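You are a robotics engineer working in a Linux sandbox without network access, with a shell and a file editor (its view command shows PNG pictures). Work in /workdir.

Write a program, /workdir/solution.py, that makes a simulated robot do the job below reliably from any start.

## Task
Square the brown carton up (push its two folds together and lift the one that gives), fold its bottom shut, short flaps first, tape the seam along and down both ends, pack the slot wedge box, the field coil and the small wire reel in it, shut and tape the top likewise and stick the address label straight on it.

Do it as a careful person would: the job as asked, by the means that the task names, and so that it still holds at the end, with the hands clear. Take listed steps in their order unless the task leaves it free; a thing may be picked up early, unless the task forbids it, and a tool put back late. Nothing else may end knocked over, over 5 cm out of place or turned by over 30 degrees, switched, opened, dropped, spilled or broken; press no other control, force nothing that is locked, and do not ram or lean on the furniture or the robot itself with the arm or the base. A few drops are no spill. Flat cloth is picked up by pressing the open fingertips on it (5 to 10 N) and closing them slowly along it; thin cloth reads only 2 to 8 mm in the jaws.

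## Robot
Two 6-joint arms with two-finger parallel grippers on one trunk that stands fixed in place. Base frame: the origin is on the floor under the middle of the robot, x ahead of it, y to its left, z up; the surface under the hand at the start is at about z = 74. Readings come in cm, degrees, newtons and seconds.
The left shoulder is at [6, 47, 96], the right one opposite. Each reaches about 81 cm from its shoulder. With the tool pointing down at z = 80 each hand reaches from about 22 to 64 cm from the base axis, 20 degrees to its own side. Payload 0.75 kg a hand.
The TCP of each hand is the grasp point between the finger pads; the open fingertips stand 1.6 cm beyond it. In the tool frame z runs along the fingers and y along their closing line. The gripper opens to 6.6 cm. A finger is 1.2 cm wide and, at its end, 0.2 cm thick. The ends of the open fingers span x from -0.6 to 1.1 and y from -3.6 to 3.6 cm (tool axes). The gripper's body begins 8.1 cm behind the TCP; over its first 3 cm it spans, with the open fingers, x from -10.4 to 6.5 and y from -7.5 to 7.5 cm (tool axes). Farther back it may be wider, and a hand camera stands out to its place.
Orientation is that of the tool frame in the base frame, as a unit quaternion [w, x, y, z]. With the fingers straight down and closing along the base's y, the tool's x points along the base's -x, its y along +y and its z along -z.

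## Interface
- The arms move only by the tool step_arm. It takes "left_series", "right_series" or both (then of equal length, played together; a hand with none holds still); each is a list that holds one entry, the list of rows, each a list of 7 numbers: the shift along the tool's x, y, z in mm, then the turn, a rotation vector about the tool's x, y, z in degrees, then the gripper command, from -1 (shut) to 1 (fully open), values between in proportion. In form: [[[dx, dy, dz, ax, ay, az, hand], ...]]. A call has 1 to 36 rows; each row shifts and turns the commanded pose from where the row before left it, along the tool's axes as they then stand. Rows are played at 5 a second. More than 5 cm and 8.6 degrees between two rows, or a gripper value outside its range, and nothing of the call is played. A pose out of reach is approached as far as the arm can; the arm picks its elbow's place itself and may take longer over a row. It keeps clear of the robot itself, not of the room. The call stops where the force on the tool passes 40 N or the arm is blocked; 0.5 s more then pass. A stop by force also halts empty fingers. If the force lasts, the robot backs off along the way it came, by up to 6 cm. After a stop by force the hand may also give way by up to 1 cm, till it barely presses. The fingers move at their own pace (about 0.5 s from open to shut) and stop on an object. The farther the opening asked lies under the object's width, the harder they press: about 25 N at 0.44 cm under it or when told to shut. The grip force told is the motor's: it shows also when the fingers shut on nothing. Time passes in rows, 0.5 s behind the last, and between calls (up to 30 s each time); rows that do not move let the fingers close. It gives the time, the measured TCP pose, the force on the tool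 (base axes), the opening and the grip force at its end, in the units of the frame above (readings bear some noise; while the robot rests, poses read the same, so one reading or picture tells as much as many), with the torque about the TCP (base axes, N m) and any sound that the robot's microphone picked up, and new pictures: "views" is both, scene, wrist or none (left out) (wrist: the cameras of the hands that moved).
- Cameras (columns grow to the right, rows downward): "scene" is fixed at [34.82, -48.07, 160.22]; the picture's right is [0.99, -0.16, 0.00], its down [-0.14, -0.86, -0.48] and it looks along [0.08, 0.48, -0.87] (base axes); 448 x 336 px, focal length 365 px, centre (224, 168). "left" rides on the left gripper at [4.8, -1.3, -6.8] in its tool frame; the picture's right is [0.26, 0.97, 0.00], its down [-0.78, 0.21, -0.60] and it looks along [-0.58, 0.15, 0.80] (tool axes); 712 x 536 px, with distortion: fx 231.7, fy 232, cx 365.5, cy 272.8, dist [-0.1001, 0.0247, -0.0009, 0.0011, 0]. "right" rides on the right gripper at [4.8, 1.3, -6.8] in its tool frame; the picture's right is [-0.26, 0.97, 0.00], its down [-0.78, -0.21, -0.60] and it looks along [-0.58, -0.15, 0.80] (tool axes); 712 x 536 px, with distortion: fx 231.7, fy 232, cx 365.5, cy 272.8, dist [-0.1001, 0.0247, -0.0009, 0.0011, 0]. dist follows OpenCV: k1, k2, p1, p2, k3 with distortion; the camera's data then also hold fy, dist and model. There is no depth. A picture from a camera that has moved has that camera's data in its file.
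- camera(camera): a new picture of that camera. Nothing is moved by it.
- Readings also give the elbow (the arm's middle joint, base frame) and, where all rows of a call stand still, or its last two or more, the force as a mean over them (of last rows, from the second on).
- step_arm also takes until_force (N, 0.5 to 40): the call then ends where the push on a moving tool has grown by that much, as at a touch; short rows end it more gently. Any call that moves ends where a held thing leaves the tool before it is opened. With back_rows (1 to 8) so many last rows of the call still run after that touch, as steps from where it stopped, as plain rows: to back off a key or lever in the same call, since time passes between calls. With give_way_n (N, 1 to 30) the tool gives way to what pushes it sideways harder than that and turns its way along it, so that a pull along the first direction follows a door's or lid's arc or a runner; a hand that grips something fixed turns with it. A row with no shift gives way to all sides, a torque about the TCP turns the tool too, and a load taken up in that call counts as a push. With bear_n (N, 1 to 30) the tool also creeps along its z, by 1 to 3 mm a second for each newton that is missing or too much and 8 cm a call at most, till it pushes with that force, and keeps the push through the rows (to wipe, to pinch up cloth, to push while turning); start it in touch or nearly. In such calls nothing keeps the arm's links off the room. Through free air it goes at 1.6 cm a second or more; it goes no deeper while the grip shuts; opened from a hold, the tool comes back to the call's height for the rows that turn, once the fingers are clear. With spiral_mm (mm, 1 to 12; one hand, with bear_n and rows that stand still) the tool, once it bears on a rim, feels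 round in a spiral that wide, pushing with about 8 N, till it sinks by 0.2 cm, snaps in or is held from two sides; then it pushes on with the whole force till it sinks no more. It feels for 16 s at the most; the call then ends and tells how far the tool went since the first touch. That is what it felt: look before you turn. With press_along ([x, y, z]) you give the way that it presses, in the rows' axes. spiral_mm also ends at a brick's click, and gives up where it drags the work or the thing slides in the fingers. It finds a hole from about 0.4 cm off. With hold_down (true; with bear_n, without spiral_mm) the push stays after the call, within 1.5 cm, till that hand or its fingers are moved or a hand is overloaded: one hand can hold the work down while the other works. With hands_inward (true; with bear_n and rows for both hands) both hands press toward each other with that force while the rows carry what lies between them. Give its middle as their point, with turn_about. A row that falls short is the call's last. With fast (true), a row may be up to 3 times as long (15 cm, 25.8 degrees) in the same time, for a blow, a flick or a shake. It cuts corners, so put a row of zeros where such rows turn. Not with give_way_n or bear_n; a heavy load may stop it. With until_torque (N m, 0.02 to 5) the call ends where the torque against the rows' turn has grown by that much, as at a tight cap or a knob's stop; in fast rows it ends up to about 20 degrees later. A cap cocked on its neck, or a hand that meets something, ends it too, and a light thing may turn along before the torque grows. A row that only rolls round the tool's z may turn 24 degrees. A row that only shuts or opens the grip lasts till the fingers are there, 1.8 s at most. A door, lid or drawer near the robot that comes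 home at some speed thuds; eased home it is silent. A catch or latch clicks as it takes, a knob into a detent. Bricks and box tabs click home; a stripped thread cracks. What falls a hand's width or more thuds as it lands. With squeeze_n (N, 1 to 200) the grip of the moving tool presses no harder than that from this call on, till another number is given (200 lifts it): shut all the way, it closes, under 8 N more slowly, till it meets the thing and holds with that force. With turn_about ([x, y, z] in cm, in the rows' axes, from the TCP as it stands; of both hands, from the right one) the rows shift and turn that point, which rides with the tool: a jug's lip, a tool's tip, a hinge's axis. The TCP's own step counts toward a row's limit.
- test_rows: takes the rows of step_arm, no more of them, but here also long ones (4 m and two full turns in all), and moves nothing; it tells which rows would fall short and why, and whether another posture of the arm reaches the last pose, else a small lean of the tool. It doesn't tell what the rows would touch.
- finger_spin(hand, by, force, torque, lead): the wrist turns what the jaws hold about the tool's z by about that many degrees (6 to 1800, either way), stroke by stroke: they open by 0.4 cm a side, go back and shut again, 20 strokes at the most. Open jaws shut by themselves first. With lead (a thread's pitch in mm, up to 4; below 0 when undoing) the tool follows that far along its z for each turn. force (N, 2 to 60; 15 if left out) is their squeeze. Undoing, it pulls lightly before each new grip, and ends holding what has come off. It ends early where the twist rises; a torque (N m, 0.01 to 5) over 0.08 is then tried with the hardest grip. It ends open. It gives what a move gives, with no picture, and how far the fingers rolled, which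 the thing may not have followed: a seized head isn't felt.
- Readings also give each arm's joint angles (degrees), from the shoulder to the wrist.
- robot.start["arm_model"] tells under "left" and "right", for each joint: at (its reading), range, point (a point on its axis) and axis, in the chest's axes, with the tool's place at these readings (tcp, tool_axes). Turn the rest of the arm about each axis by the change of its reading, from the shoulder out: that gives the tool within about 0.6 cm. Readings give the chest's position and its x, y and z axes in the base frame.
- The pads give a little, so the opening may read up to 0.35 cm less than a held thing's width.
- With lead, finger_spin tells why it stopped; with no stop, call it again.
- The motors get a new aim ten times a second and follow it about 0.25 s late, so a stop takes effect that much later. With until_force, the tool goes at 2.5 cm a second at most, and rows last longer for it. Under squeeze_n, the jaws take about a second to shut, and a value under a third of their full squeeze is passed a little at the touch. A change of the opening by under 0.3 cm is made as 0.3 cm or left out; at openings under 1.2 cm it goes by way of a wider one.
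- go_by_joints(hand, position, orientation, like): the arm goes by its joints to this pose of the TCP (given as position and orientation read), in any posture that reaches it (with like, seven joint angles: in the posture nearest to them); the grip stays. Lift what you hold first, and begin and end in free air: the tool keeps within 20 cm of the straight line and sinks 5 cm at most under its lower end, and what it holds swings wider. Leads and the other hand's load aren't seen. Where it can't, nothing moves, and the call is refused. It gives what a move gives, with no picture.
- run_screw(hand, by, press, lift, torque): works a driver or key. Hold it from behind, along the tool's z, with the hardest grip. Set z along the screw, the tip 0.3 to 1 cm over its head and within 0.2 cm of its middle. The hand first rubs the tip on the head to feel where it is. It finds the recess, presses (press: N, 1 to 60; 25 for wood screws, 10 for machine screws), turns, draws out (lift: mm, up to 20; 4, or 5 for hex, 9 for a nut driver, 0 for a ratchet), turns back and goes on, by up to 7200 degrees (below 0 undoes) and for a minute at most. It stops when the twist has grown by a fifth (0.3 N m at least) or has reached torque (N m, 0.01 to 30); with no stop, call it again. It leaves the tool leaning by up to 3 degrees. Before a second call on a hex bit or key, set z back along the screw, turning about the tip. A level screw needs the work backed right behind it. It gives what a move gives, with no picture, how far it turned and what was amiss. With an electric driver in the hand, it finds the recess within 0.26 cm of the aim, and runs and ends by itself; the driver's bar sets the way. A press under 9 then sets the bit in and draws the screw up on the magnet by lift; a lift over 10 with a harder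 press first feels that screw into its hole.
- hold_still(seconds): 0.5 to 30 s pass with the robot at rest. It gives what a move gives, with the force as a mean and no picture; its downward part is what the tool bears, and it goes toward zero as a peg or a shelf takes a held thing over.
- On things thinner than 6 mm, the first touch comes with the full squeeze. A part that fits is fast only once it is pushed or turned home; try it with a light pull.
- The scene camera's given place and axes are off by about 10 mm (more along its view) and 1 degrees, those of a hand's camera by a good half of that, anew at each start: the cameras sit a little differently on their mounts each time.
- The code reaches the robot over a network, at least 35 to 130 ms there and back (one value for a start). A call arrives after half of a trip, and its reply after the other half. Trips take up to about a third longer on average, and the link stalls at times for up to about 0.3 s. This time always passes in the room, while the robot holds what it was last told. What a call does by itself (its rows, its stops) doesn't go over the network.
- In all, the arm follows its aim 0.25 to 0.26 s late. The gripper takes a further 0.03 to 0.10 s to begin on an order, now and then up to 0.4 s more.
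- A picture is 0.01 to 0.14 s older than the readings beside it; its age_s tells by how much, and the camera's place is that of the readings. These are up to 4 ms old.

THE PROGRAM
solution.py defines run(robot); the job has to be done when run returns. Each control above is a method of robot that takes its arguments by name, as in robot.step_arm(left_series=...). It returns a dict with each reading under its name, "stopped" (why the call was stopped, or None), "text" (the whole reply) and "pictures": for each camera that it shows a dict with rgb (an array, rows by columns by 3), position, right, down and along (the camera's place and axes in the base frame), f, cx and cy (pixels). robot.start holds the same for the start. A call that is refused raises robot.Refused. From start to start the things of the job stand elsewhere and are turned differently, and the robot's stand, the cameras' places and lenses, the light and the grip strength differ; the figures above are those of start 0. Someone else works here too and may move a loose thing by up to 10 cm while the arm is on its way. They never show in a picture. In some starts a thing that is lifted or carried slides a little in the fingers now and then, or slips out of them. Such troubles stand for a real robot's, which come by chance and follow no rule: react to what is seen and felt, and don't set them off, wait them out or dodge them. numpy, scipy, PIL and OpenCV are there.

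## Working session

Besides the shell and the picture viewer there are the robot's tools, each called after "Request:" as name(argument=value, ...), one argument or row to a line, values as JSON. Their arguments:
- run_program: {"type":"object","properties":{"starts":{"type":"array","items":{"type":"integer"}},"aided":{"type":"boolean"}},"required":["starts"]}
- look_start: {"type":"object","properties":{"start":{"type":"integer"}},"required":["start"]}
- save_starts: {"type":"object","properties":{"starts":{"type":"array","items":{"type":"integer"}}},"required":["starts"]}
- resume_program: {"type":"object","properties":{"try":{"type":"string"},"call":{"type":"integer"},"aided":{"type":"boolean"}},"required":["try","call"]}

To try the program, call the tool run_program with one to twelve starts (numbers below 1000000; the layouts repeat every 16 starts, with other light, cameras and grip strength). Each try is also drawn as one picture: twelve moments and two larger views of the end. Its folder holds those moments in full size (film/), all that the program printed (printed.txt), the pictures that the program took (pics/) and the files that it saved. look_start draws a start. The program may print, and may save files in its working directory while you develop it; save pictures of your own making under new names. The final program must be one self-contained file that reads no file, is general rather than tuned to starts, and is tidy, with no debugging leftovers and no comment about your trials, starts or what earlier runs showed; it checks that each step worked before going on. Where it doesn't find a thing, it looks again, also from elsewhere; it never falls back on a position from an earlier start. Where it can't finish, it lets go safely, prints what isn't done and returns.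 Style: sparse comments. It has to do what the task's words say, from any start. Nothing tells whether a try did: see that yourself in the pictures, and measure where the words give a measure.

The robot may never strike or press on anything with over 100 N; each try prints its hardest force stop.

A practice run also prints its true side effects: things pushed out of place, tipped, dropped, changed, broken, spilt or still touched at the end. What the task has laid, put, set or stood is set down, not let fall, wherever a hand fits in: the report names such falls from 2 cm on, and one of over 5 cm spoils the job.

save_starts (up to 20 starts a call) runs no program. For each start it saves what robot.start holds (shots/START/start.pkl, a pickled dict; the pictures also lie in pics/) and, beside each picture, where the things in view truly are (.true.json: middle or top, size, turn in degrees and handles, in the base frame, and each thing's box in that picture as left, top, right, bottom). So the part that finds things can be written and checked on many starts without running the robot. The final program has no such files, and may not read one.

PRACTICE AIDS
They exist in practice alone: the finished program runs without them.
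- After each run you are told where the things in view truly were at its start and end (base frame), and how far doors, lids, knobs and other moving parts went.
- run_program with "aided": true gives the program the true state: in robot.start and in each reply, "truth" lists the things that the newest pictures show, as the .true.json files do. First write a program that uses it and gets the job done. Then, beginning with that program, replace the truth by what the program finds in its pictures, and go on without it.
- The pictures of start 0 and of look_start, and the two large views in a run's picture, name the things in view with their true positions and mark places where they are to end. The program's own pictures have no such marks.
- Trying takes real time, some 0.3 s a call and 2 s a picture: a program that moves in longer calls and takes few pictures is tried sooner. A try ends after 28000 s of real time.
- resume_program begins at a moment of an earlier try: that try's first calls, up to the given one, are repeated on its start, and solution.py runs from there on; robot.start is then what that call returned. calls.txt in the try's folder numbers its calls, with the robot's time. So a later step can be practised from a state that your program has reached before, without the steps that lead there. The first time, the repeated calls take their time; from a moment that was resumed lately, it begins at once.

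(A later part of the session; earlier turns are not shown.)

```bash
cd /workdir && cat vis.py
```

```text
from core import *
from copy import copy
from itertools import product

TABLE, LABEL_HEIGHT = 74.0, 81.5


def ramp(v, lo, hi):
    return np.clip((v - lo) / (hi - lo), 0, 1).astype(np.float32)


def tones(rgb):
    """Per pixel: warmth (red over blue), greenness and lightness, all logarithmic."""
    L = np.log(cv2.GaussianBlur(rgb.astype(np.float32), (0, 0), 0.7) + 6)
    return np.dstack([L[..., 0] - L[..., 2], L[..., 1] - (L[..., 0] + L[..., 2]) / 2, L.mean(2)])


def table_tone(view, tone, usual):
    """The table's tone in a view; once that camera's usual one is known, only its lightness is taken anew."""
    grid = np.stack(np.meshgrid(np.arange(24, 60, 0.5), np.arange(-55, 55, 0.5), [TABLE]), -1)[:, :, 0]
    s = view.sample(grid, tone).reshape(-1, 3)
    s = s[(s[:, 2] > np.log(75)) & (np.abs(s[:, 0] - 0.1) < 0.22)]
    if usual is None:
        usual = np.median(s, 0)
        for spread in (0.1, 0.05, 0.05):
            usual = np.median(s[np.linalg.norm(s[:, :2] - usual[:2], axis=1) < spread], 0)
    s = s[np.linalg.norm(s[:, :2] - usual[:2], axis=1) < 0.04]
    return vec(*usual[:2], np.median(s[:, 2])) if len(s) > 150 else usual


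COLOURS = {
    "card": lambda w, g, l: ramp(w, 0.12, 0.28) * ramp(g, -0.16, -0.1),
    "orange": lambda w, g, l: ramp(w, 0.2, 0.5) * ramp(g, -0.16, -0.1),
    "blue": lambda w, g, l: ramp(-w, 0.3, 0.5) * ramp(-g, -0.1, -0.05),
    "teal": lambda w, g, l: ramp(-w, 0.2, 0.5) * ramp(g, 0.02, 0.08) * ramp(-g, -0.3, -0.2),
    "green": lambda w, g, l: ramp(g, 0.17, 0.3),
    "cream": lambda w, g, l: ramp(w + 0.3 * l, 0.02, 0.11) * ramp(l, -0.2, -0.05) * ramp(-w, -0.35, -0.25),
    "white": lambda w, g, l: ramp(l - 1.5 * w, 0.08, 0.28) * ramp(w, -0.35, -0.22),
    "slate": lambda w, g, l: ramp(-l, 0.3, 0.6) * ramp(-w, -0.05, 0.05) * ramp(w, -0.55, -0.4),
    "dark": lambda w, g, l: ramp(-l, 0.55, 1.05),
    "coal": lambda w, g, l: ramp(-l, 0.45, 0.85) * ramp(w, -0.55, -0.38) * ramp(-w, -0.4, -0.2),
    "warm": lambda w, g, l: w,
    "none": lambda w, g, l: np.zeros_like(l),
    "hidden": lambda w, g, l: (((l < -0.75) & (w < 0.17) & (w > -0.4))
                               | ((l < -0.35) & (w < -0.07) & (w > -0.25))).astype(np.float32),
}


class Shot(View):
    """A view whose colours are taken against the table's and whose place a fit may correct."""

    def __init__(self, pic, white, effect, play, pivot=None):
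        super().__init__(pic)
        self.told, self.maps, self.effect, self.play = self.pose, {}, effect, play
        self.pivot = self.pose.p if pivot is None else pivot
        tone = tones(self.rgb)
        self.white = table_tone(self, tone, white)
        self.tone = tone - self.white
        self.correct(np.zeros(6))

    def correct(self, slip):
        self.slip, self.pose = np.array(slip, float), slipped(self.told, slip, self.pivot)

    def map(self, name):
        if name not in self.maps:
            self.maps[name] = COLOURS[name](*np.moveaxis(self.tone, 2, 0))
        return self.maps[name]

    def read(self, name, pixels, outside=0.0):
        uv = np.clip(pixels, -1e4, 1e4).astype(np.float32)
        return cv2.remap(self.map(name), uv[..., 0], uv[..., 1], cv2.INTER_LINEAR, borderValue=outside)

    def tape_sign(self, top, place):
        """How much warmer in tone the middle of the seam is at that place than the card on both sides."""
        flat = place[2] == 0
        if (self.pose.p - top @ place) @ (Z if flat else top.R[:, 0] * np.sign(place[0])) < 2:
            return 0.0
        tones = []
        for across in ((-1.4, -0.8, 0.8, 1.4), (-5.5, -4.5, 4.5, 5.5)):
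            points = [[place + n * Y + d * (X if flat else Z) for n in across] for d in (-0.3, 0, 0.3)]
            uv = self.project(top @ points)
            card = self.read("card", uv) > 0.5
            tones.append(np.median(self.read("warm", uv)[card]) if card.sum() > 4 else np.nan)
        return float(np.nan_to_num(tones[0] - tones[1]))


class Outline:
    """Points along the border that some faces of one colour have in a view."""

    def __init__(self, shot, faces, step):
        corners = np.concatenate(faces)
        a = np.arange(len(corners))
        starts = np.cumsum([0] + [len(f) for f in faces])
        b = np.concatenate([np.roll(a[i:j], -1) for i, j in zip(starts, starts[1:])])
        lengths = np.linalg.norm(corners[a] - corners[b], axis=1)
        count = np.ceil(lengths / step + 1e-6).astype(int)
        self.a, self.b = np.repeat(a, count), np.repeat(b, count)
        self.t = np.concatenate([(np.arange(n) + 0.5) / n for n in count])[:, None]
        rim = shot.project(self.points(faces, self.t - 0.5 / np.repeat(count, count)[:, None]))
        mask = np.zeros(shot.rgb.shape[:2], np.uint8)
        for i, j in zip(starts, starts[1:]):
            ring = rim[(self.a >= i) & (self.a < j)]
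            cv2.fillPoly(mask, [np.int32(np.clip(ring, -3000, 3000) * 8)], 255, shift=3)
        points = self.points(faces)
        uv = shot.project(points)
        along = shot.project(self.points(faces, self.t + 0.01)) - uv
        normal = along[:, ::-1] * (1, -1) / (np.linalg.norm(along, axis=1, keepdims=True) + 1e-9)
        probe = np.float32(np.clip(uv[:, None] + normal[:, None] * vec(-2.5, 2.5)[:, None], -1e4, 1e4))
        one, other = cv2.remap(mask, probe[..., 0], probe[..., 1], cv2.INTER_NEAREST).T > 0
        depth = (shot.pose.inv() @ points)[:, 2]
        keep = (one != other) & (depth > 2) & np.all((uv > 5) & (uv < vec(*mask.shape[::-1]) - 6), 1)
        self.normal = (normal * np.where(one, 1, -1)[:, None])[keep]
        self.a, self.b, self.t, self.uv = self.a[keep], self.b[keep], self.t[keep], uv[keep]
        self.share = np.repeat(lengths / count / step, count)[keep]
        self.scale = shot.K[0, 0] / np.linalg.norm(points[keep] - shot.pose.p, axis=1)

    def points(self, faces, t=None):
        corners, t = np.concatenate(faces), self.t if t is None else t
        return corners[self.a] * (1 - t) + corners[self.b] * t

    def match(self, shot, colour, reach, hidden):
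        """Pixels from each point to the colour's edge, whether one was found, and whether it could be seen."""
        w, most = 3, int(min(60, reach * self.scale.max())) + 2
        line = self.uv[:, None] + self.normal[:, None] * np.arange(-most - w + 0.5, most + w + 3)[:, None]
        total = np.pad(np.cumsum(shot.read(colour, line), 1), ((0, 0), (1, 0)))
        blind = np.pad(np.cumsum(shot.read(hidden, line, 1.0), 1), ((0, 0), (1, 0)))
        at = np.arange(w, 2 * most + w + 1)
        off = (at - most - w) / (reach * self.scale[:, None] + 2)
        step = (2 * total[:, at] - total[:, at - w] - total[:, at + w]) / w
        step[(blind[:, at + w + 3] - blind[:, at] > 2.5) | (np.abs(off) > 1)] = 0
        rows, best = np.arange(len(line)), np.argmax(step - 0.3 * off ** 2, 1)
        shift = best - most - w + total[rows, best + 2 * w] - total[rows, best]
        found = step[rows, best] > 0.5
        return shift, found, found | (blind[:, most + 2 * w + 3] - blind[:, most] < 2.5)


def search(shots, model, values, radius, turns, cell):
    """The place (values[:3]: x, y, turn) within radius where the model's outline fits the views best."""
    grid = np.stack(np.meshgrid(*[np.arange(-int(radius / cell), radius / cell + 0.01) * cell] * 2, [0]), -1).reshape(-1, 3)
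    best = (-np.inf, values)
    for turn in turns:
        tried = values + np.eye(len(values))[2] * turn
        score = -0.02 * np.linalg.norm(grid, axis=1) ** 2 / radius - 0.005 * abs(turn)
        for shot, (faces, colour, hidden) in product(shots, model(tried)):
            line = Outline(shot, faces, 2 * cell)
            if len(line.t):
                uv = shot.project(line.points(faces) + grid[:, None])
                gap = line.normal * (0.8 * cell * line.scale[:, None] + 1)
                clear = 1 - np.maximum(shot.read(hidden, uv - gap, 1.0), shot.read(hidden, uv + gap, 1.0))
                edge = shot.read(colour, uv - gap) - shot.read(colour, uv + gap)
                score = score + (clear * (edge - 0.2)) @ line.share
        if score.max() > best[0]:
            best = (score.max(), tried + np.pad(grid[score.argmax(), :2], (0, len(values) - 2)))
    return best


def align(shot, model, values):
    """Shift a view whose place is still doubtful so that the model lies on what it shows."""
    seen = search([shot], model, values, 6, range(-8, 9, 4), 0.7)[1]
    pose = placed(values) @ placed(seen).inv() @ shot.pose
    Q = pose.R @ shot.told.R.T
    shot.correct(np.r_[pose.p - shot.pivot - Q @ (shot.told.p - shot.pivot), rotvec(Q)])


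def refine(shots, model, values, expected, doubt, slips, spread, reach):
    """Fit the model's values and the views' slips to the edges, both drawn toward what is expected of them."""
    values, free = np.array(values, float), np.flatnonzero(doubt)
    prior = block_diag(np.diag(np.array(doubt, float)[free] ** -2), np.linalg.inv(spread))
    for reach in np.geomspace(reach, 0.45, 4 + int(2 * reach)):
        parts = model(values)
        nudged = [model(values + 0.05 * np.eye(len(values))[i]) for i in free]
        rows, misses, grades = [np.zeros((0, len(prior)))], [np.zeros(0)], []
        for k, shot in enumerate(shots):
            good = visible = 0
            for j, (faces, colour, hidden) in enumerate(parts):
                line = Outline(shot, faces, 0.6)
                if not len(line.t):
                    continue
                shift, found, seen = line.match(shot, colour, reach, hidden)
                across = lambda points: ((shot.project(points) - line.uv) * line.normal).sum(1) / 0.05
                J, points, slip = np.zeros((len(shift), len(prior))), line.points(faces), shot.slip
                for i, other in enumerate(nudged):
                    J[:, i] = across(line.points(other[j][0]))
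                for i in range(6):
                    shot.correct(slip + 0.05 * np.eye(6)[i])
                    J[:, len(free) + 6 * k + i] = across(points)
                shot.correct(slip)
                noise = 0.25 * line.scale + 1.2
                rows.append((J / noise[:, None])[found])
                misses.append((shift / noise)[found])
                good, visible = good + (found & (np.abs(shift) < 1.3 * noise)).sum(), visible + seen.sum()
            grades.append((good, visible))
        J, miss, step = np.vstack(rows), np.concatenate(misses), np.zeros(len(prior))
        pull = np.concatenate([(expected - values)[free], slips - np.concatenate([s.slip for s in shots])])
        for soft in (4 * reach, 2 * reach, 1.3 * reach, 1.3 * reach):
            trust = 1 / (1 + ((miss - J @ step) / soft) ** 2)
            known = J.T @ (J * trust[:, None]) + prior
            step = np.linalg.solve(known, J.T @ (miss * trust) + prior @ pull)
        values[free] += step[:len(free)]
        for k, shot in enumerate(shots):
            shot.correct(shot.slip + step[len(free) + 6 * k:][:6])
    return values, np.array(grades), np.linalg.inv(known)[len(free):, len(free):]


class Fit:
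    """A model laid on some shots. Kept, it also teaches the calibration."""

    def __init__(self, errors, shots, model, values, doubt, expected=None, reach=2.0):
        self.errors, self.shots = errors, shots
        self.effect = np.vstack([s.effect for s in shots])
        self.slips = self.effect @ errors.mean
        self.spread = self.effect @ errors.spread @ self.effect.T + np.diag(np.concatenate([s.play for s in shots]) ** 2)
        self.values, self.grades, self.left = refine(shots, model, values, values if expected is None else expected,
                                                     doubt, self.slips, self.spread, reach)
        self.change = np.concatenate([s.slip for s in shots]) - self.slips
        self.surprise = self.change @ np.linalg.solve(self.spread, self.change)
        self.count = self.grades[:, 0].sum()
        self.grade = self.count / max(self.grades[:, 1].sum(), 1)

    def keep(self):
        gain = self.errors.spread @ self.effect.T @ np.linalg.inv(self.spread)
        self.errors.mean = self.errors.mean + gain @ self.change
        self.errors.spread = self.errors.spread - gain @ (self.spread - self.left) @ gain.T
        return self.values


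# ---------------------------------------------------------------- shapes

LONG, WIDE, HIGH, FLAP = 10.67, 7.67, 5.06, 7.6


def placed(values, z=0.0):
    return Pose((values[0], values[1], z), rot(Z, values[2]))


def cuboid(lo, hi):
    c = np.array([[x, y, z] for x in (lo[0], hi[0]) for y in (lo[1], hi[1]) for z in (lo[2], hi[2])])
    return [c[list(i)] for i in ((0, 1, 3, 2), (4, 5, 7, 6), (0, 1, 5, 4), (2, 3, 7, 6), (0, 2, 6, 4), (1, 3, 7, 5))]


def tube(skew, upper, lower):
    """Faces of the carton about its middle: x along it, z through it. Flaps (+x, +y, -x, -y): degrees inward."""
    long, wide = 10.5 * X + 0.3 * rot(Z, -skew)[:, 0], 7.5 * rot(Z, -skew)[:, 1] + 0.3 * Y
    ring = [long - wide, long + wide, wide - long, -long - wide]
    faces = []
    for i in range(4):
        a, b, high = ring[i], ring[(i + 1) % 4], HIGH if i % 2 else HIGH - 0.38
        faces.append(np.array([a - high * Z, b - high * Z, b + high * Z, a + high * Z]))
        along = unit(b - a)
        a, b = a + 0.45 * along, b - 0.45 * along
        for up, angles in ((Z, upper), (-Z, lower)):
            out = FLAP * (cos(angles[i]) * up + sin(angles[i]) * np.cross(Z, along))
            faces.append(np.array([a, b, b + out, a + out]) + high * up)
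    return faces


def fingers(pose, width):
    faces = []
    for s in (-1, 1):
        tip, root = [[vec(0.3 + x * (0.56 + 0.23 * d), s * (width / 2 + y * d), 1.6 - d)
                      for x, y in ((-1, 0.06), (1, 0.06), (1, 0.39), (-1, 0.39))] for d in (0.01, 3)]
        faces += [pose @ np.array([tip[i - 1], tip[i], root[i], root[i - 1]]) for i in range(4)]
    return lambda v: [(faces, "dark", "none")]


def flat_carton(v):
    """Its x runs from the right fold to the left one."""
    panels = ((18, -3, 0.1, 0.1, 12.7), (-3, -18, 0.1, 0.7, 12.35), (18, 3, 0.7, 1.25, 12.35), (3, -18, 1.25, 1.25, 12.7))
    return [([placed(v, TABLE) @ [[a, -w, low], [a, w, low], [b, w, high], [b, -w, high]]
              for a, b, low, high, w in panels], "card", "hidden")]


def lying_carton(v, lower=0):
    """Values: the middle and turn of the wall it lies on, and the skew. The end toward the robot is open."""
    frame = placed(v, TABLE + 0.35) @ Pose(7.5 * vec(sin(v[3]), 0, cos(v[3])), rot(X, -90))
    return [([frame @ f for f in tube(-v[3], [0] * 4, [lower] * 4)], "card", "hidden")]


def standing_carton(v, lower=0):
    """Values: x, y, turn, skew and the four upper flaps."""
    frame = placed(v, TABLE + HIGH + (0.15 if lower else FLAP + 0.05))
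    return [([frame @ f for f in tube(v[3], v[4:8], [lower] * 4)], "card", "hidden")]


def disc(x, y, z, radius):
    a = np.radians(np.arange(0, 360, 20))
    return np.column_stack([x + radius * np.cos(a), y + radius * np.sin(a), np.full(len(a), z)])


def drum(x, y, low, high, radius):
    a, b = disc(x, y, low, radius), disc(x, y, high, radius)
    return [a, b] + [np.array([a[i - 1], a[i], b[i], b[i - 1]]) for i in range(len(a))]


def plate(x0, x1, y0, y1, z):
    return np.array([[x0, y0, z], [x1, y0, z], [x1, y1, z], [x0, y1, z]])


def posed(frame, *parts):
    return [([frame @ f for f in faces], colour, hidden) for faces, colour, hidden in parts]


def board(v):
    return posed(placed(v, TABLE), ([plate(-8.7, 8.7, -9.15, 9.15, 0.5)], "teal", "hidden"))


def feeder(v):
    """About the middle of its label, x from the label's free end toward the feeder's back."""
    return posed(placed(v, LABEL_HEIGHT), ([plate(-5, 5, -3, 3, 0)], "white", "none"),
                 (cuboid((-2, -6, -7.5), (9.2, 6, -0.1)), "slate", "white"))


def gun_at(frame):
    """Its x runs toward the nose, its z along the roll's axle."""
    return posed(frame, (drum(3.55, 0.88, -2.3, 2.2, 5.4), "orange", "hidden"),
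                 ([disc(3.55, 0.88, 2.3, 3.6)], "blue", "hidden"),
                 (cuboid((-15, -2.62, -1.35), (-2.6, -0.72, 1.35)), "blue", "hidden"))


def lying_gun(v):
    return gun_at(placed(v, TABLE + 2.9))


def wedge_box(v, floor):
    return posed(placed(v, floor + 3), ([plate(-4.25, 4.25, -2.1, -0.95, 0)], "green", "hidden"),
                 ([plate(-4.25, 4.25, -0.95, 2.1, 0)], "white", "hidden"))


def coil(v, floor):
    top = disc(0, 0, 0, 0.9) @ rot(Z, 10)
    return posed(placed(v, floor + 3.2), ([top + np.sign(top.round(3)) * (1.7, 1.2, 0)], "cream", "hidden"))


def reel(v, floor):
    return posed(placed(v, floor + 3.8), ([disc(0, 0, 0, 2.6)], "coal", "none"),
                 ([plate(-1.4, 1.4, -0.5, 0.5, 0)], "white", "none"))


def label_at(frame):
    return posed(frame, ([plate(-5, 5, -3, 3, 0)], "white", "hidden"))


# ---------------------------------------------------------------- looking

class Eyes(Rig):
    def __init__(self, robot):
        super().__init__(robot)
        self.white = {}

    def shot(self, camera, pic=None):
        pic = pic or self.robot.camera(camera=camera)["pictures"][camera]
        if camera == "scene":
            shot = Shot(pic, self.white.get(camera), np.eye(6, 42), np.full(6, 0.02))
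        else:
            hand = self.read(camera)
            effect = self.errors.on_camera(camera, hand, vec(*pic["position"]))
            shot = Shot(pic, self.white.get(camera), effect + self.errors.on_tool(camera, self.joints(camera)),
                        vec(0.15, 0.15, 0.15, 0.35, 0.35, 0.35), hand.p)
        self.white.setdefault(camera, shot.white)
        shot.correct(shot.effect @ self.errors.mean)
        return shot

    def shots(self, *cameras):
        return [self.shot(c) for c in cameras]

    def learn_mount(self, hand, shot):
        """Where the open fingers show tells how the camera sits on the hand."""
        view = copy(shot)
        view.effect, view.play = self.errors.on_camera(hand, self.read(hand), shot.told.p), np.full(6, 0.12)
        view.correct(view.effect @ self.errors.mean)
        fit = Fit(self.errors, [view], fingers(self.read(hand), self.width(hand)), np.zeros(1), [0], reach=1.5)
        if fit.grade > 0.6 and fit.surprise < 20:
            fit.keep()

    def match(self, shots, model, guesses, doubt, radius, turns, cell):
        for shot in shots:
            shot.correct(shot.effect @ self.errors.mean)
        rough = [s for s in shots if np.trace(s.effect @ self.errors.spread @ s.effect.T) > 12]
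        values = max((search([s for s in shots if s not in rough] or shots, model, guess, radius, turns, cell)
                      for guess in np.atleast_2d(np.array(guesses, float))), key=lambda found: found[0])[1]
        for shot in rough:
            align(shot, model, values)
        fit = Fit(self.errors, shots, model, values, doubt, reach=2.5 * cell)
        self.report(fit, model)
        return fit

    def find(self, shots, model, guesses, doubt, radius, turns, cell):
        """The model's values as the shots show them, or None."""
        fit = self.match(shots, model, guesses, doubt, radius, turns, cell)
        if fit.grade < 0.6 or fit.count < 15:
            return None
        return fit.keep() if fit.grade > 0.75 and fit.surprise < 8 + 7 * len(shots) else fit.values

    def report(self, fit, model):
        pass
```

```bash
cd /workdir && sed -n 1,420p job.py
```

```text
from vis import *

EYE = {h: Pose((4.8, -1.3 * side(h), -6.8)) for h in HANDS}
WORK = vec(35.5, -5.5, 147)
ROLLER = vec(14.15, -5.05, 0)
# name, model, height, grip's place along it, and the fingertips' place in the carton, clear of the short flaps' swing
GOODS = (("the slot wedge box", wedge_box, 3.0, -0.8, (2.5, 3.2, 2.0)),
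         ("the field coil", coil, 3.2, 0.5, (-2.8, 3.0, 2.3)),
         ("the small wire reel", reel, 3.8, 0.0, (-1.4, -3.3, 3.3)))
BOX_DOUBT = (3, 3, 10, 5, 15, 15, 15, 15)
LABEL_PLACE = Pose((-1, 3.2, 0), rot(Z, 180))


def tip_at(point, R):
    return Pose(point - R @ TIP, R)


def pointing(z, camera):
    """Tool axes with the fingers along z and the camera on that side."""
    return tool(z, np.cross(unit(z), camera))


def leaning(R, toward, degrees):
    return rot(np.cross(Z, toward), degrees) @ R


def downward(closing, lean_x=0, lean_y=0):
    return rot(X, -lean_y) @ rot(Y, lean_x) @ tool(-Z, closing)


def seeing(hand, eye, target, up=Z):
    """The tool pose that puts the camera at eye, with the target in the clear part of its picture."""
    R = pointing(np.subtract(target, eye), up) @ rot(Y, 8)
    return Pose(eye - R @ EYE[hand].p, R)


def each(make):
    return {h: make(h) for h in HANDS}


def series(steps):
    return each(lambda h: [step[h] for step in steps])


def raised(poses, cm):
    return {h: pose + cm * Z for h, pose in poses.items()}


def offset(v):
    return Pose(v[:3], from_rotvec(v[3:6]))


def attempts(trouble, count=3):
    yield from range(count)
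    raise Failed(trouble)


GRIP = Pose((-6, -1.67, 0), pointing(rot(Y, -36) @ -Z, X))


class Job(Eyes):
    lower = 0

    def need(self, found, what):
        if found is None:
            raise Failed(what + " was not found")
        return found

    def rise(self, height, *hands):
        low = {h: self.aim(h).pushing(0 * Z) for h in hands or HANDS if self.aim(h).p[2] < height - 0.5}
        if low:
            self.go(speed=16, **{h: pose + (height - pose.p[2]) * Z for h, pose in low.items()})

    def park(self, *hands):
        self.travel(**{h: Pose((32, 30 * side(h), 103), rot(Z, -25 * side(h)) @ DOWN) for h in hands})

    def land(self, **poses):
        """Go on down from these poses until each hand stands on something; gives the hands' heights."""
        hands = list(poses)
        self.move(speed=3, **poses)
        for _ in range(7):
            before = {h: self.at(h).p[2] for h in poses}
            poses = {h: pose - 0.3 * Z for h, pose in poses.items()}
            self.move(speed=3, **poses)
            poses = {h: pose for h, pose in poses.items() if before[h] - self.at(h).p[2] > 0.12}
            if not poses:
                break
        return {h: self.touching(h).p[2] for h in hands}

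    def overlook(self, target, hands, turn=0):
        """Bring the hands' cameras to where they look down on the target from their own sides."""
        self.rise(min(target[2] + 20, 101), *hands)
        ways = {h: rot(Z, side(h) * turn) @ unit((shoulder(h) - target) * (1, 1, 0)) for h in hands}
        self.travel(**{h: seeing(h, target + 18 * way + 23 * Z, target, way) for h, way in ways.items()})

    def look(self, what, hands, height, model, guesses, doubt, radius=10, turns=range(-18, 19, 6), cell=1.0):
        """Find a thing from where the hands are, else from elsewhere."""
        for turn in (0, -35, None):
            self.seen = self.shots("scene", *hands)
            found = self.find(self.seen, model, guesses, doubt, radius, turns, cell)
            if found is not None or turn is None:
                return self.need(found, what)
            self.overlook(vec(*np.atleast_2d(guesses)[0, :2], height), hands, turn)
            radius, turns = 14, range(-90, 90, 8)

    def approach(self, hover, look, grip):
        """Go to the poses that hover gives and look from there, until the thing is where it was thought to be."""
        for _ in range(4):
            self.travel(grip=grip, **hover())
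            look()
            gaps = np.array([self.at(h).gap(within_reach(h, pose)) for h, pose in hover().items()])
            if np.all(gaps < (3, 14)):
                return
        raise Failed("a thing did not stay in its place")

    # ------------------------------------------------------------ the first look

    def survey(self):
        for camera in ("scene",) + HANDS:
            shot = self.shot(camera, self.robot.start["pictures"][camera])
            if camera in HANDS:
                self.learn_mount(camera, shot)
        self.flat, seen, turns = vec(43, 0, 90), [], range(-42, 43, 6)
        for eye, target, up in ((vec(30, 30, 110), vec(42, 12, 74), -X), (vec(38, 14, 108), vec(45, 14, 74), vec(-1, 0.6, 0))):
            mirror = lambda h, p: p * (1, side(h), 1)
            self.travel(**each(lambda h: seeing(h, mirror(h, eye), mirror(h, target), mirror(h, up))))
            seen += self.shots("scene", *HANDS)
            for hand, shot in zip(HANDS, seen[-2:]):
                self.learn_mount(hand, shot)
            self.flat = self.need(self.find(seen[-3:], flat_carton, self.flat, (3, 3, 10), 13, turns, 1.0), "the carton")

        def locate(what, hand, model, guess, turns=turns):
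            found = self.find(seen[1 + HANDS.index(hand)::3], model, guess, (3, 3, 10), 13, turns, 0.7)
            return self.look(what, [hand], TABLE + 3, model, guess, (3, 3, 10), 13, turns, 0.7) if found is None else found

        self.board = locate("the board", "left", board, (46, 32, 0))
        self.feeder = locate("the label feeder", "right", feeder, (35, -32, 0))
        self.gun = locate("the tape gun", "right", lying_gun, (56, -39, 90))
        self.goods = {name: locate(name, "left", lambda v: model(v, TABLE + 0.6), self.board - (0, 0, 90), (-10, 0, 10))
                      for name, model, *_ in GOODS}

    # ------------------------------------------------------------ squaring up

    def see_flat(self):
        self.flat = self.need(self.find(self.shots("scene", *HANDS), flat_carton, self.flat, (3, 3, 10), 11, range(-24, 25, 4), 1.0),
                              "the carton")

    def make_room(self):
        left = (placed(self.board) @ plate(-9.5, 9.5, -9, 9, 0))[:, 1].min() - 18
        right = (placed(self.feeder) @ plate(-2.6, 9.2, -6, 6, 0))[:, 1].max() + 18
        goal = vec(42.5, left - np.clip(0.4 * (left - right) - 1.2, 1.7, 4), 90)

        def press(v, height, force=0):
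            return each(lambda h: tip_at(placed(v, TABLE) @ vec(12.5 * side(h), 2, 1.0 - 0.15 * side(h) + height),
                                         leaning(tool(-Z, placed(v).R[:, 0]), side(h) * Y, 5)).pushing(-force * Z))

        for attempt in range(4):
            self.travel(grip=-1, **press(self.flat, 13))
            self.see_flat()
            if attempt == 3 or np.all(np.abs(self.flat - goal) < (1.5, 0.45, 3)):
                break
            self.go(**press(self.flat, 2.5))
            self.move(speed=6, **series([press(self.flat, 0), press(self.flat, 0, 7)]))
            self.move(speed=6, spin=15, **series([press(self.flat + t * (goal - self.flat), 0, 7) for t in (0.33, 0.66, 1)]))
            self.go(**series([press(goal, 0), press(goal, 4)]))
            self.flat = goal

    def finger(self, x, z, lean, push=(0, 0), offset=0.0):
        """A hand closing along the carton, its tip x along and z above the middle of the wall it lies on."""
        frame = placed(self.lying, TABLE)
        R = leaning(tool(-Z, frame.R[:, 0]), frame.R[:, 0], lean)
        return (tip_at(frame @ vec(x, 1.5, z), R) + offset * R[:, 1]).pushing(frame.R @ vec(push[0], 0, push[1]))

    def push_folds(self, raise_left, raise_right):
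        """Push the folds together at the height of their hinges, lift the right one and take it far past square."""
        self.lying = vec(*(placed(self.flat) @ vec(7.5, 0, 0))[:2], self.flat[2], -88)
        u = placed(self.lying).R[:, 0]

        def lifter(angle, force=0):
            push = force * max(cos(angle), -0.1), -force * sin(angle)
            return self.finger(-10.5 - 15 * cos(angle), 15 * sin(angle) - 0.5, -9 - 0.18 * (angle - 2), push, 3.3)

        home = dict(left=self.finger(10.7, 0.1, 33), right=lifter(2))
        apart = lambda gap, left, right: dict(left=home["left"] + gap * u + left * Z, right=home["right"] - gap * u + right * Z)
        self.go(**each(lambda h: [(apart(0.7, 10, 10)[h], -side(h)), apart(0.7, 1.5, 1.5)[h]]))
        table = self.land(**apart(0.7, 0.2, 0.3))
        heights = table["left"] - home["left"].p[2] + raise_left, table["right"] - home["right"].p[2] + raise_right
        self.move(speed=2, **apart(0.7, *heights))
        self.move(speed=3, **each(lambda h: apart(0, *heights)[h].pushing(-side(h) * 6 * u)), rest=1)
        stop, shift = self.touching("left"), self.touching("right").p - home["right"].p
        self.note("touched %.2f %.2f table %.2f %.2f" % (*[self.at(h).p[2] - table[h] for h in HANDS], *[table[h] - home[h].p[2] for h in HANDS]))

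        def both(angle, force):
            return dict(left=stop.pushing(-force * cos(angle) * u), right=lifter(angle, force) + shift)

        self.move(speed=3, **series([both(2, 10), both(8, 10)]), rest=1)
        self.note("10N")
        self.move(speed=3, **series([both(8, 14), both(8, 17), both(8, 21), both(13, 21)]))
        self.note("lifted")
        self.move(speed=6, **series([both(25, 12), both(42, 9)]))
        self.note("42")
        if sum(side(h) * (self.at(h).p - self.aim(h).p) @ u for h in HANDS) > 1.5:
            self.move(speed=7, **series([both(33, 3), both(24, 0)]))
            self.go(left=[stop.pushing(0 * Z) + 0.5 * u + Z, stop.back(6).pushing(0 * Z)],
                    right=[lifter(a) + shift - 2 * u + z * Z for a, z in ((14, 0), (4, 0.5), (4, 9))])
            return

        def guard(angle, height, lean):
            """The left hand climbs the rising wall, so that it can stay until the wall is upright."""
            return self.finger(11.15 - height * cos(angle) / sin(angle), 0.1 + height, lean) + (stop.p - home["left"].p)

        self.move(speed=7, **series([both(55, 9), both(66, 9)]))
        self.move(speed=6, left=[guard(75, 1.0, 35), guard(85, 2.4, 42), guard(95, 3.2, 47)],
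                  right=[lifter(a, 10) + shift for a in (75, 85, 95)])
        self.note("95")
        self.go(left=[guard(95, 3.2, 47).back(7) + u, self.finger(23, 21, 25)])
        self.note("alone")
        self.move(speed=6, right=[lifter(a, f) + shift for a, f in ((104, 10), (114, 9), (125, 8), (137, 8))], rest=15)
        self.note("135")
        self.go(speed=7, right=[lifter(a) + shift + (135 - a) / 40 * Z for a in (126, 114, 102, 90)] + [lifter(85) + 9 * Z])

    def see_lying(self, skews=None, overlook=True):
        if overlook:
            self.rise(98)
            self.travel(grip=0.4, **each(lambda h: seeing(h, vec(25, self.lying[1] + side(h) * 12 - 3, 104), vec(*self.lying[:2], 80), -X)))
        guesses = [np.r_[self.lying[:3], skew] for skew in skews or self.lying[3:]]
        self.lying = self.look("the carton", HANDS, TABLE + 8, lambda v: lying_carton(v, self.lower), guesses, (3, 3, 10, 12))

    def square_up(self):
        for raises in ((0.17, 0.83), (0.1, 0.7), (0.25, 0.95), (0.17, 0.8)):
            self.push_folds(*raises)
            self.see_lying((-88, -70, -50, -35, -20, -5, 10))
            if self.lying[3] > -30:
                return
            self.flat = vec(*(placed(self.lying) @ vec(-7.5, 0, 0))[:2], self.lying[2])
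            self.make_room()
        raise Failed("the carton did not open")

    # ------------------------------------------------------------ moving the open carton

    @property
    def top(self):
        """The frame in the plane of the upper seam, x along it."""
        return placed(self.box, TABLE + 2 * HIGH + 0.15 + (0.15 if self.lower else FLAP + 0.05))

    def see_box(self, *flaps, hands=HANDS):
        """Find the standing carton; flaps are the states, other than the known one, that its flaps may be in."""
        guesses = [self.box] + [np.r_[self.box[:4], angles] for angles in flaps]
        self.box = self.look("the carton", hands, self.top.p[2], lambda v: standing_carton(v, self.lower), guesses, BOX_DOUBT)

    def pinched(self):
        return min(map(self.width, HANDS)) > 0.1

    def stands(self):
        shots, turns = self.shots("scene", *HANDS), range(-24, 25, 8)
        up = self.match(shots, lambda v: standing_carton(v, self.lower), self.box, BOX_DOUBT, 12, turns, 1.0)
        down = self.match(shots, lambda v: lying_carton(v, self.lower), self.lying, (3, 3, 10, 12), 12, turns, 1.0)
        return up.grade > down.grade

    def stand_up(self):
        """Take the lying carton by the short flaps at its near end and stand it on the other end."""
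        def pinch(frame, skew=0, back=0):
            R = pointing(rot(Y, 33) @ X, -Z)
            return each(lambda h: frame @ Pose((-10.9, side(h) * LONG + 2 * sin(skew), 2), R).back(back))

        def lying():
            skew = self.lying[3]
            return Pose(placed(self.lying, TABLE + 0.35) @ (7.5 * vec(sin(skew), 0, cos(skew))), rot(Z, self.lying[2] - 90))

        def carried(t, lift=1.5):
            frame = lying().toward(goal, t)
            frame.p[2] = TABLE + lift + 7.85 * cos(90 * t) + (HIGH + (0.2 if self.lower else FLAP + 0.05)) * sin(90 * t)
            return pinch(frame)

        goal = Pose((33.5, -1, 0), rot(Y, 90))
        for _ in attempts("the carton could not be stood up"):
            self.travel(grip=0.4, **raised(pinch(lying(), 0, 4.5), 8))
            self.approach(lambda: pinch(lying(), self.lying[3], 4.5), lambda: self.see_lying(overlook=False), 0.4)
            self.go(tol=0.3, **pinch(lying(), self.lying[3], 4.5))
            self.move(speed=6, **pinch(lying(), self.lying[3]))
            self.move(left=-1, right=-1, rest=3)
            held = self.pinched()
            if held:
                held = self.move(speed=8, spin=25, **series([carried(t / 5) for t in range(6)] + [carried(1, 0)]))
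            held = held and self.pinched()
            self.note("upright")
            self.move(left=0.4, right=0.4, rest=2)
            self.go(**each(lambda h: self.aim(h).turned(Y, -20 * held) + 6 * Z))
            self.box = vec(*goal.p[:2], 90, -self.lying[3], 0, 0, 0, 0)
            if held:
                return
            self.rise(103)
            self.overlook(vec(40, 0, TABLE + 8), HANDS)
            if self.stands():
                return
            self.see_lying()

    def on_long_flaps(self, height, out=0.0, top=None):
        def hand(h):
            across = WIDE + out - 5.9 * np.tan(np.radians(self.box[6 + side(h)]))
            return (top or self.top) @ Pose((side(h) * 4, -side(h) * across, height), downward(-Y, side(h) * 15))
        return each(hand)

    def set_in_place(self):
        """Carry it by its long flaps to where the tape gun reaches both ends."""
        for _ in attempts("the carton could not be set in place", 5):
            if np.all(np.abs(self.box[:3] - WORK) < (1.5, 1.8, 5)):
                return
            self.approach(lambda: self.on_long_flaps(12.5), self.see_box, 0.2)
            start, goal = self.top, placed(WORK, self.top.p[2])
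            self.go(speed=7, **series([self.on_long_flaps(10), self.on_long_flaps(5.9)]))
            self.move(left=-1, right=-1, rest=3)
            if self.pinched():
                way = [self.on_long_flaps(6.9, top=start.toward(goal, t / 3)) for t in range(4)]
                self.move(speed=8, spin=20, **series(way + [self.on_long_flaps(5.9, top=goal)]))
                now = self.at("left") @ way[0]["left"].inv() @ start
                self.box[:3] = *now.p[:2], heading(now.R[:, 0]) % 360
            self.move(left=0.2, right=0.2, rest=2)
            self.rise(self.top.p[2] + 11)
            self.see_box()

    def spread(self):
        """Bend the long flaps outward, to make room for the hand."""
        def inside(angle, height=0.0, force=0):
            def hand(h):
                tip = vec(0, -side(h) * (5.1 + FLAP * sin(angle)), FLAP * cos(angle) - 1.5 + height)
                push = force * vec(0, -side(h) * cos(angle), -sin(angle))
                return (self.top @ tip_at(tip, downward(X, 0, -side(h) * 28))).pushing(self.top.R @ push)
            return each(hand)

        for _ in attempts("the long flaps did not stay open"):
            self.travel(grip=1, **inside(-3, 7))
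            self.go(tol=0.4, **inside(-3, 3))
            self.move(speed=6, **series([inside(-3), inside(8), inside(20, 0, 1), inside(32, 0, 2), inside(46, 0, 2)]))
            self.note("spread")
            self.go(**series([inside(25, 1), inside(12, 7)]))
            self.box[[5, 7]] = -15
            self.see_box()
            if max(self.box[5], self.box[7]) < -10:
                return

    def turn_over(self):
        """Clamped by its end walls, above its middle, the carton swings round and is laid on its side."""
        def clamp(frame, out, force=0):
            def hand(h):
                inward, slope = -side(h) * Y, 53 + 3 * side(h)
                R = pointing(inward * cos(slope) - Z * sin(slope), Z) @ rot(Z, side(h) * 90)
                return (frame @ Pose(-(10.8 + out) * inward - 1.6 * R[:, 2], R)).pushing(frame.R @ inward * force)
            return each(hand)

        def start():
            return Pose(self.top @ vec(0, 3.2, -4.2), rot(Z, self.box[2] - 90) @ rot(Y, -45))

        self.approach(lambda: raised(clamp(start(), 5), 7), self.see_box, -1)
        self.go(tol=0.3, **clamp(start(), 3))
        self.move(speed=3, **clamp(start(), 0.9, 8), rest=1)

        def carried(t, lift=2.2):
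            middle = start().p + t * (vec(46, 1, 0) - start().p)
            middle[2] = TABLE + lift + 10.6 * sin(90 * t) + 13 * cos(90 * t)
            return Pose(middle, rot(Z, (self.box[2] - 90) * (1 - t ** 1.5)) @ rot(Y, 90 * t - 45))

        self.move(speed=8, spin=20, **series([clamp(carried(t / 8), 0.9 - 0.09 * t, 8 + 0.4 * t) for t in range(9)]))
        self.note("hanging")
        self.move(speed=5, **series([clamp(carried(1, -0.3), 0.2, 11), clamp(carried(1, 0), 2.5)]))
        self.go(**raised(clamp(carried(1, 0), 5), 9))
        self.lying, self.lower = vec(45, 1, 90, 0), 90
        self.see_lying()

    # ------------------------------------------------------------ folding

    def fold_short_flaps(self):
        """Each open hand pushes a flap in with one finger, then pinches it against the wall to crease it."""
        def hands(along, height, width=6.6, lean=0, force=0):
            def hand(h):
                pose = self.top @ tip_at(vec(side(h) * (along + width / 2), 0, height), downward(X, 0, -side(h) * lean))
                return pose.pushing(self.top.R @ vec(-side(h) * force, 0, -force))
            return each(hand)

        def pushed(angle):
            return hands(10.15 - 4.9 * sin(angle) + 0.9 * cos(angle), 4.9 * cos(angle) + 0.3 * sin(angle) - 0.4,
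                         lean=8 * max(0, 1 - angle / 60), force=1.5 * min(1, angle / 20))

        self.approach(lambda: hands(13, 9.5, lean=14), self.see_box, 1)
        self.go(tol=0.3, **hands(13, 4.5, lean=8))
        self.move(speed=7, **series([pushed(a) for a in (8, 20, 33, 45, 58, 70, 83, 95)] + [hands(5.3, -3.6)]))
        self.note("in")
        for width, along in ((4, 7.2), (2.3, 8.6), (1.0, 9.7)):
            self.move(speed=4, rest=1, **each(lambda h: (hands(along, -3.6, width)[h], grip_for(width))))
        self.note("creased")
        self.move(rest=1, **each(lambda h: (hands(5.3, -3.4)[h], 1)))
        self.go(**hands(5.5, 9))
        self.box[[3, 4, 6]] = 0, 90, 90

    def fold_long_flaps(self):
        def pushed(angle, out=0.0):
            def hand(h):
                inward = vec(0, side(h) * cos(angle), -sin(angle))
                point = vec(0, -side(h) * (7.4 - 5.2 * sin(angle)), 5.2 * cos(angle) - 0.2) - (0.6 + out) * inward
                force = 0 if out else 4 * np.clip(angle / 30, 0, 1) + 3 * (angle > 85)
                return (self.top @ tip_at(point, downward(X, 0, -side(h) * 32))).pushing(self.top.R @ inward * force)
            return each(hand)

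        first, (one, other) = min(self.box[5], self.box[7], 0), self.box[[5, 7]]
        self.approach(lambda: raised(pushed(first, 2.5), 5),
                      lambda: self.see_box(*[(a, one, b, other) for a, b in ((0, 0), (0, 90), (90, 0))]), 1)
        if min(self.box[4], self.box[6]) < 55:
            return
        self.go(tol=0.3, **pushed(first, 2))
        self.move(speed=7, **series([pushed(a) for a in np.linspace(first + 8, 97, 9)]))
        self.note("long")
        self.go(speed=8, **series([pushed(70, 0.5), pushed(45, 2.5), pushed(35, 9)]))
        self.box[[5, 7]] = 46
        self.see_box((90, 0, 90, 0), (90, 0, 90, 46), (90, 46, 90, 0))

    def fold(self):
        self.set_in_place()
        for _ in attempts("the flaps did not fold"):
            if min(self.box[4], self.box[6]) < 55:
                self.fold_short_flaps()
```

```bash
cd /workdir && sed -n 421,900p job.py
```

```text
            self.fold_long_flaps()
            if min(self.box[4], self.box[6]) >= 55 and min(self.box[5], self.box[7]) > 25:
                return

    # ------------------------------------------------------------ taping

    def gun_grip(self, held=GRIP):
        """The grip on the lying gun, rolled about the handle if the arm is too short for it."""
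        frame = placed(self.gun, TABLE + 2.9)
        for roll in range(0, 30, 3):
            pose = frame @ held.turned(X, -roll)
            if np.linalg.norm(pose.back(20).p - shoulder("right")) < 58.5:
                break
        return pose

    def see_gun(self):
        self.gun = self.look("the tape gun", ["right"], TABLE + 3, lying_gun, self.gun, (3, 3, 10), 11, cell=0.7)

    def take_gun(self):
        for _ in attempts("the tape gun could not be picked up"):
            self.approach(lambda: dict(right=self.gun_grip() + 11 * Z), self.see_gun, 0.5)
            grip = self.gun_grip()
            self.go(right=grip + 3 * Z, tol=0.3)
            self.go(right=grip, speed=5, tol=0.3)
            self.move(right=-1, rest=3)
            if 1.7 < self.width("right") < 2.8:
                self.hold_gun(GRIP)
                self.move(right=grip + 8 * Z, speed=6)
                self.go(right=grip + 20 * Z)
                if self.width("right") > 1.5:
                    return
                self.load["right"] = None
            self.move(right=0.5, rest=2)
            self.rise(grip.p[2] + 11, "right")

    def hold_gun(self, held):
        self.held, self.load["right"] = held, (4.5, held.inv() @ vec(2, 0, 0), held.inv() @ ROLLER)

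    def rolling(self, along, height, tilt, push=0, press=0):
        """The right hand, with the gun's roller there in the seam's frame and its handle tilted forward."""
        nose = -vec(sin(tilt), 0, cos(tilt))
        R = np.column_stack([nose, np.cross(Y, nose), Y])
        return (self.top @ Pose(vec(along, 0, height) - R @ ROLLER, R) @ self.held).pushing(self.top.R @ vec(push, 0, -press))

    def see_gun_in_hand(self):
        """The gun turns in the fingers under its own weight; gives how loosely it sits, from 0 to 1."""
        hand, gun = self.at("right"), self.held.inv()
        model = lambda v: gun_at(hand @ offset(v) @ gun)
        fit = Fit(self.errors, self.shots("scene", *HANDS), model, np.zeros(6), (0.8, 0.4, 0.8, 3, 12, 3))
        self.report(fit, model)
        if fit.grade > 0.4:
            self.hold_gun((offset(fit.values) @ gun).inv())
        return min(GRIP.gap(self.held)[1] / 16, 1)

    def lay_tape(self):
        """Up one end, along the seam and down the other end, where tilting the gun back cuts the tape."""
        def astride(height, force=0):
            return (self.top @ tip_at(vec(3, 0, height), downward(-Y, 35))).pushing(-force * Z)

        def beside(height, force=0, across=-4.8):
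            return (self.top @ tip_at(vec(-1, across, height), downward(X, 0, -35))).pushing(-force * Z)

        def bear(pose, force, rest=0):
            R = self.aim("right").toward(pose, 0.5).R
            self.move(right=pose, speed=5, rest=rest, bear_n=force, press_along=[float(v) for v in R.T @ -Z])
            self.note("bear", "left")

        G = self.rolling
        self.travel(grip=1, left=astride(9))
        self.move(left=[astride(4, 1), astride(2, 3), astride(0.5, 8), astride(0, 14)], speed=6)
        self.box[4:] = 90
        for extra in (0, 0.6, 1.2):
            self.travel(right=G(-18, 4, 0), speed=14)
            loose = self.see_gun_in_hand()
            self.note("start", "left")
            self.go(right=[G(-15, 0, 0), G(-14, -4.5, 0)], tol=0.4)
            self.heard, wall = [], extra - 11.7
            self.move(speed=5, right=[G(wall, -4.5, 0), G(wall, -4.5, 0, 7)])
            self.note("wall", "left")
            self.move(speed=5, right=G(wall, 0, 0, 7))
            if self.heard[-1:] == ["rip"] or extra > 1:
                break
            self.go(right=G(-15, 1, 0))
        self.move(speed=5, right=[G(wall + 0.2, 2, 0, 4), G(-10.3, 3, 0, 2), G(-8, 2.8, 0, 1)])
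        self.heard = []
        self.move(speed=5, right=G(-7.5, 1.2, 0, 1, 7))
        for force in (3, 6, 9):
            if not self.heard:
                bear(G(-7.5, 1.2, 0, 1, 7), force, 2)
        self.note("landed", "left")
        bear(G(-4, 1.2, 5, 0, 7), 5)
        self.go(left=[astride(0), astride(0).back(5), astride(0).back(5) - 12 * self.top.R[:, 1]])
        self.travel(left=beside(4, across=-9))
        bear(G(6, 1.2, 42, 0, 7), 2)
        self.go(left=beside(3))
        self.move(left=[beside(0.3, 3), beside(0, 14)], speed=6)
        bear(G(9, 1.2, 45, 0, 7), 2)
        self.move(speed=5, right=G(13.3, 1.2, 48, 0, 7))
        self.learn("right", gain=1)
        self.go(right=G(13.8 - 1.3 * loose, 1.3 * loose - 0.3, 56))
        self.note("beyond")
        self.move(speed=5, right=[G(11.3, 1.3 * loose - 0.3, 56, -8), G(11.3, loose - 3.4, 56, -8)])
        self.note("down")
        whole, self.heard = "snap" not in self.heard, []
        self.move(speed=5, right=G(11.3, 0.5 * loose - 3.8, 38, -8))
        for tilt in (26, 20, 14):
            self.move(speed=5, right=G(11.3, -3.8, tilt, -8))
            if "snap" in self.heard:
                break
        self.note("cut")
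        self.move(speed=5, right=G(14.3, -3.3, 35))
        self.go(right=[G(14.3, 6, 35), G(-5, 10, 10) - 12 * Y])
        self.go(left=[beside(0), beside(5, across=-9)])
        return whole

    def put_gun_back(self):
        grip = self.gun_grip(self.held)
        self.travel(right=grip + 16 * Z, speed=14)
        self.go(right=grip + 5 * Z, tol=0.3)
        self.move(right=grip, speed=5)
        self.move(right=0.5, rest=2)
        self.load["right"] = None
        self.go(right=[grip + 3 * Z, grip + 18 * Z])
        self.note("put back")

    def taped(self):
        """Whether the flaps are down and the seam, from end to end, is warmer in tone than the card beside it."""
        self.travel(right=seeing("right", self.top @ vec(-22, 7, 9), self.top @ vec(-10.5, 0, -1)))
        self.see_box((90, 50, 90, 50), (90, 50, 90, 90), (90, 90, 90, 50))
        places = [vec(e, 0, 0) for e in np.linspace(-9.5, 9.5, 11)] + [vec(e, 0, z) for e in (-LONG, LONG) for z in (-1.2, -3)]
        signs = [max(shot.tape_sign(self.top, place) for shot in self.seen) for place in places]
        self.note("signs %s" % np.round(signs, 2).tolist())
        self.rise(self.top.p[2] + 12)
        return min(self.box[5], self.box[7]) > 75 and min(signs) > 0.13

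    def tape(self):
        for _ in attempts("the tape did not hold along the seam"):
            self.rise(self.top.p[2] + 10)
            self.take_gun()
            whole = self.lay_tape()
            self.travel(left=seeing("left", self.top @ vec(20, -16, 6), self.top @ vec(9, 0, -2)))
            self.put_gun_back()
            if self.taped() and whole:
                return

    # ------------------------------------------------------------ packing

    def pack(self):
        self.set_in_place()
        self.spread()
        self.travel(right=seeing("right", self.top.p + (10, -34, 22), self.top.p, -Y))
        for good in GOODS:
            self.pack_one(*good)

    def in_carton(self, model):
        self.travel(grip=1, left=seeing("left", self.top @ vec(8, -5, 20), self.top @ vec(0, 0, -8), self.top.R[:, 0]))
        fit = self.match(self.shots("left"), lambda v: model(v, TABLE + 0.6), self.box[:3], (3, 3, 10), 8, range(-90, 90, 10), 0.5)
        self.note("packed")
        return fit.grade > 0.45 and fit.count > 15 and np.all(np.abs(placed(self.box).inv() @ vec(*fit.values[:2], 0)) < (LONG, WIDE, 1))

    def pack_one(self, name, model, height, along, place):
        def grip():
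            v = self.goods[name]
            way = rot(Z, 90 + wrap(v[2] - 90, 180))[:, 0]
            return tip_at(vec(v[0], v[1], TABLE + 0.6 + height - 1.8) + along * way, leaning(pointing(-Z, way), way, 25))

        def see():
            self.goods[name] = self.look(name, ["left"], TABLE + 3, lambda v: model(v, TABLE + 0.6), self.goods[name],
                                         (3, 3, 10), 11, cell=0.5)

        def release():
            R = downward(-Y, 25, 18) if model is reel else downward(-X, -4 * np.sign(place[0]), -25)
            return placed(self.box, TABLE) @ tip_at(vec(*place), R)

        def holding():
            if self.width("left") < 2:
                self.goods[name][:2] = self.at("left").p[:2]
            return self.width("left") >= 2

        def carry():
            self.go(left=grip() + 20 * Z)
            for shift in (0, 0.8, -0.8):
                if not holding():
                    return
                self.approach(lambda: dict(left=release() + 19 * Z), lambda: self.see_box(hands=["right"]), None)
                if not holding():
                    return
                goal = release() + shift * self.top.R[:, 1]
                self.go(left=goal + 15 * Z, tol=0.3)
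                self.move(left=goal, speed=8)
                self.note("release")
                if self.at("left").p[2] < goal.p[2] + 1.5:
                    self.move(left=grip_for(self.width("left") + 0.9), rest=2)
                    return
                self.go(left=goal + 19 * Z)
            raise Failed(name + " did not go into the carton")

        for _ in attempts(name + " could not be packed", 4):
            self.approach(lambda: dict(left=grip() + 10 * Z), see, 1)
            self.go(left=grip() + 4 * Z, tol=0.3)
            self.go(left=grip(), speed=6)
            self.move(left=-1, rest=3)
            if not 3.3 < self.width("left") < 5.6:
                self.move(left=1, rest=2)
                self.rise(TABLE + 13, "left")
                continue
            carry()
            self.rise(TABLE + 23, "left")
            if self.in_carton(model):
                return

    # ------------------------------------------------------------ the label

    def label_grip(self, pitch, turn=0):
        return tip_at(vec(-3.4, 0, 0), rot(Z, turn) @ pointing(rot(Y, pitch) @ X, -Y))

    def peel_label(self):
        """Take the label by its free end and hold it over the carton; gives where it then is."""
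        for _ in attempts("the label could not be taken"):
            self.overlook(vec(*self.feeder[:2], LABEL_HEIGHT - 6), ["right"], 70)
            self.feeder = self.look("the label", ["right"], LABEL_HEIGHT, feeder, self.feeder, (3, 3, 10), 11, cell=0.7)
            frame = placed(self.feeder, LABEL_HEIGHT)
            grip, way = frame @ self.label_grip(47, np.clip(-5 - 0.4 * self.feeder[2], -18, 0)), frame.R[:, 0]
            self.travel(right=grip.back(3) + 8 * Z, grip=grip_for(3.6))
            self.go(right=grip.back(3), tol=0.3)
            self.go(right=grip, speed=4)
            self.note("pinch", "right")
            self.move(right=-1, rest=3)
            self.go(right=[grip - way + 2.5 * Z, grip - way + 6 * Z, grip + 14 * Z], speed=6)
            self.note("peeled", "scene", "right")
            laid = self.top @ LABEL_PLACE
            self.overlook(laid.p, ["left"], -50)
            self.travel(right=laid @ self.label_grip(25) + 8 * Z)
            hanging = self.at("right") @ self.label_grip(-9).inv()
            model = lambda v: label_at(hanging @ offset(v))
            fit = Fit(self.errors, self.shots("scene", "left"), model, np.zeros(6), (1, 1.5, 1, 8, 10, 15), reach=3)
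            self.report(fit, model)
            if fit.grade > 0.6:
                return hanging @ offset(fit.values)

    def label(self):
        """The left hand presses the label on while the right one slides out from under its end."""
        def dab(along, height, force=0):
            return (self.top @ tip_at(LABEL_PLACE.p + (along, 0, height), downward(X, 15, -36))).pushing(-force * Z)

        seen, laid = self.peel_label(), self.top @ LABEL_PLACE
        end = seen @ vec(-3.4, 0, 0)
        hand = self.at("right").turned(Z, wrap(heading(laid.R[:, 0]) - heading(seen.R[:, 0])), end) + (laid @ vec(-3.4, 0, 0) - end)
        self.go(right=hand + 7 * Z, tol=0.3)
        self.note("aligned", "scene", "left")
        self.move(right=hand + 0.8 * Z, speed=4)
        self.travel(left=dab(-1.8, 9), grip=grip_for(2.5))
        self.go(left=dab(-1.8, 3), tol=0.3)
        self.move(left=[dab(-1.8, 0.3, 3), dab(-1.8, 0, 12)], speed=4)
        self.note("pressed", "scene", "left")
        self.move(right=grip_for(1.4), rest=2)
        tip, back = hand @ TIP, self.top.R[:, 0]
        out = lambda cm, up: hand.turned(laid.R[:, 1], 4 * cm, tip) + cm * back + up * Z
        self.move(right=[out(1, 0.8), out(2.2, 0.8), out(3.5, 0.8)], speed=3)
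        self.go(right=out(4.5, 9))
        self.park("right")
        for before, along in ((-1.8, 1.0), (1.0, 3.4)):
            self.go(left=[dab(before, 2.5), dab(along, 2.5)])
            self.move(left=[dab(along, 0.3, 3), dab(along, 0, 9)], speed=5)
        self.go(left=dab(along, 10))
        self.overlook(laid.p, ["left"], -50)
        stuck = self.look("the label on the carton", ["left"], laid.p[2], lambda v: label_at(placed(v, laid.p[2])),
                          (*laid.p[:2], heading(laid.R[:, 0])), (3, 3, 10), 4, cell=0.5)
        self.note("done", "scene", "left")
        self.park("left")
        if abs(wrap(stuck[2] - self.box[2], 180)) > 8:
            raise Failed("the label is not straight")

    def note(self, text, *cams):
        pass
```

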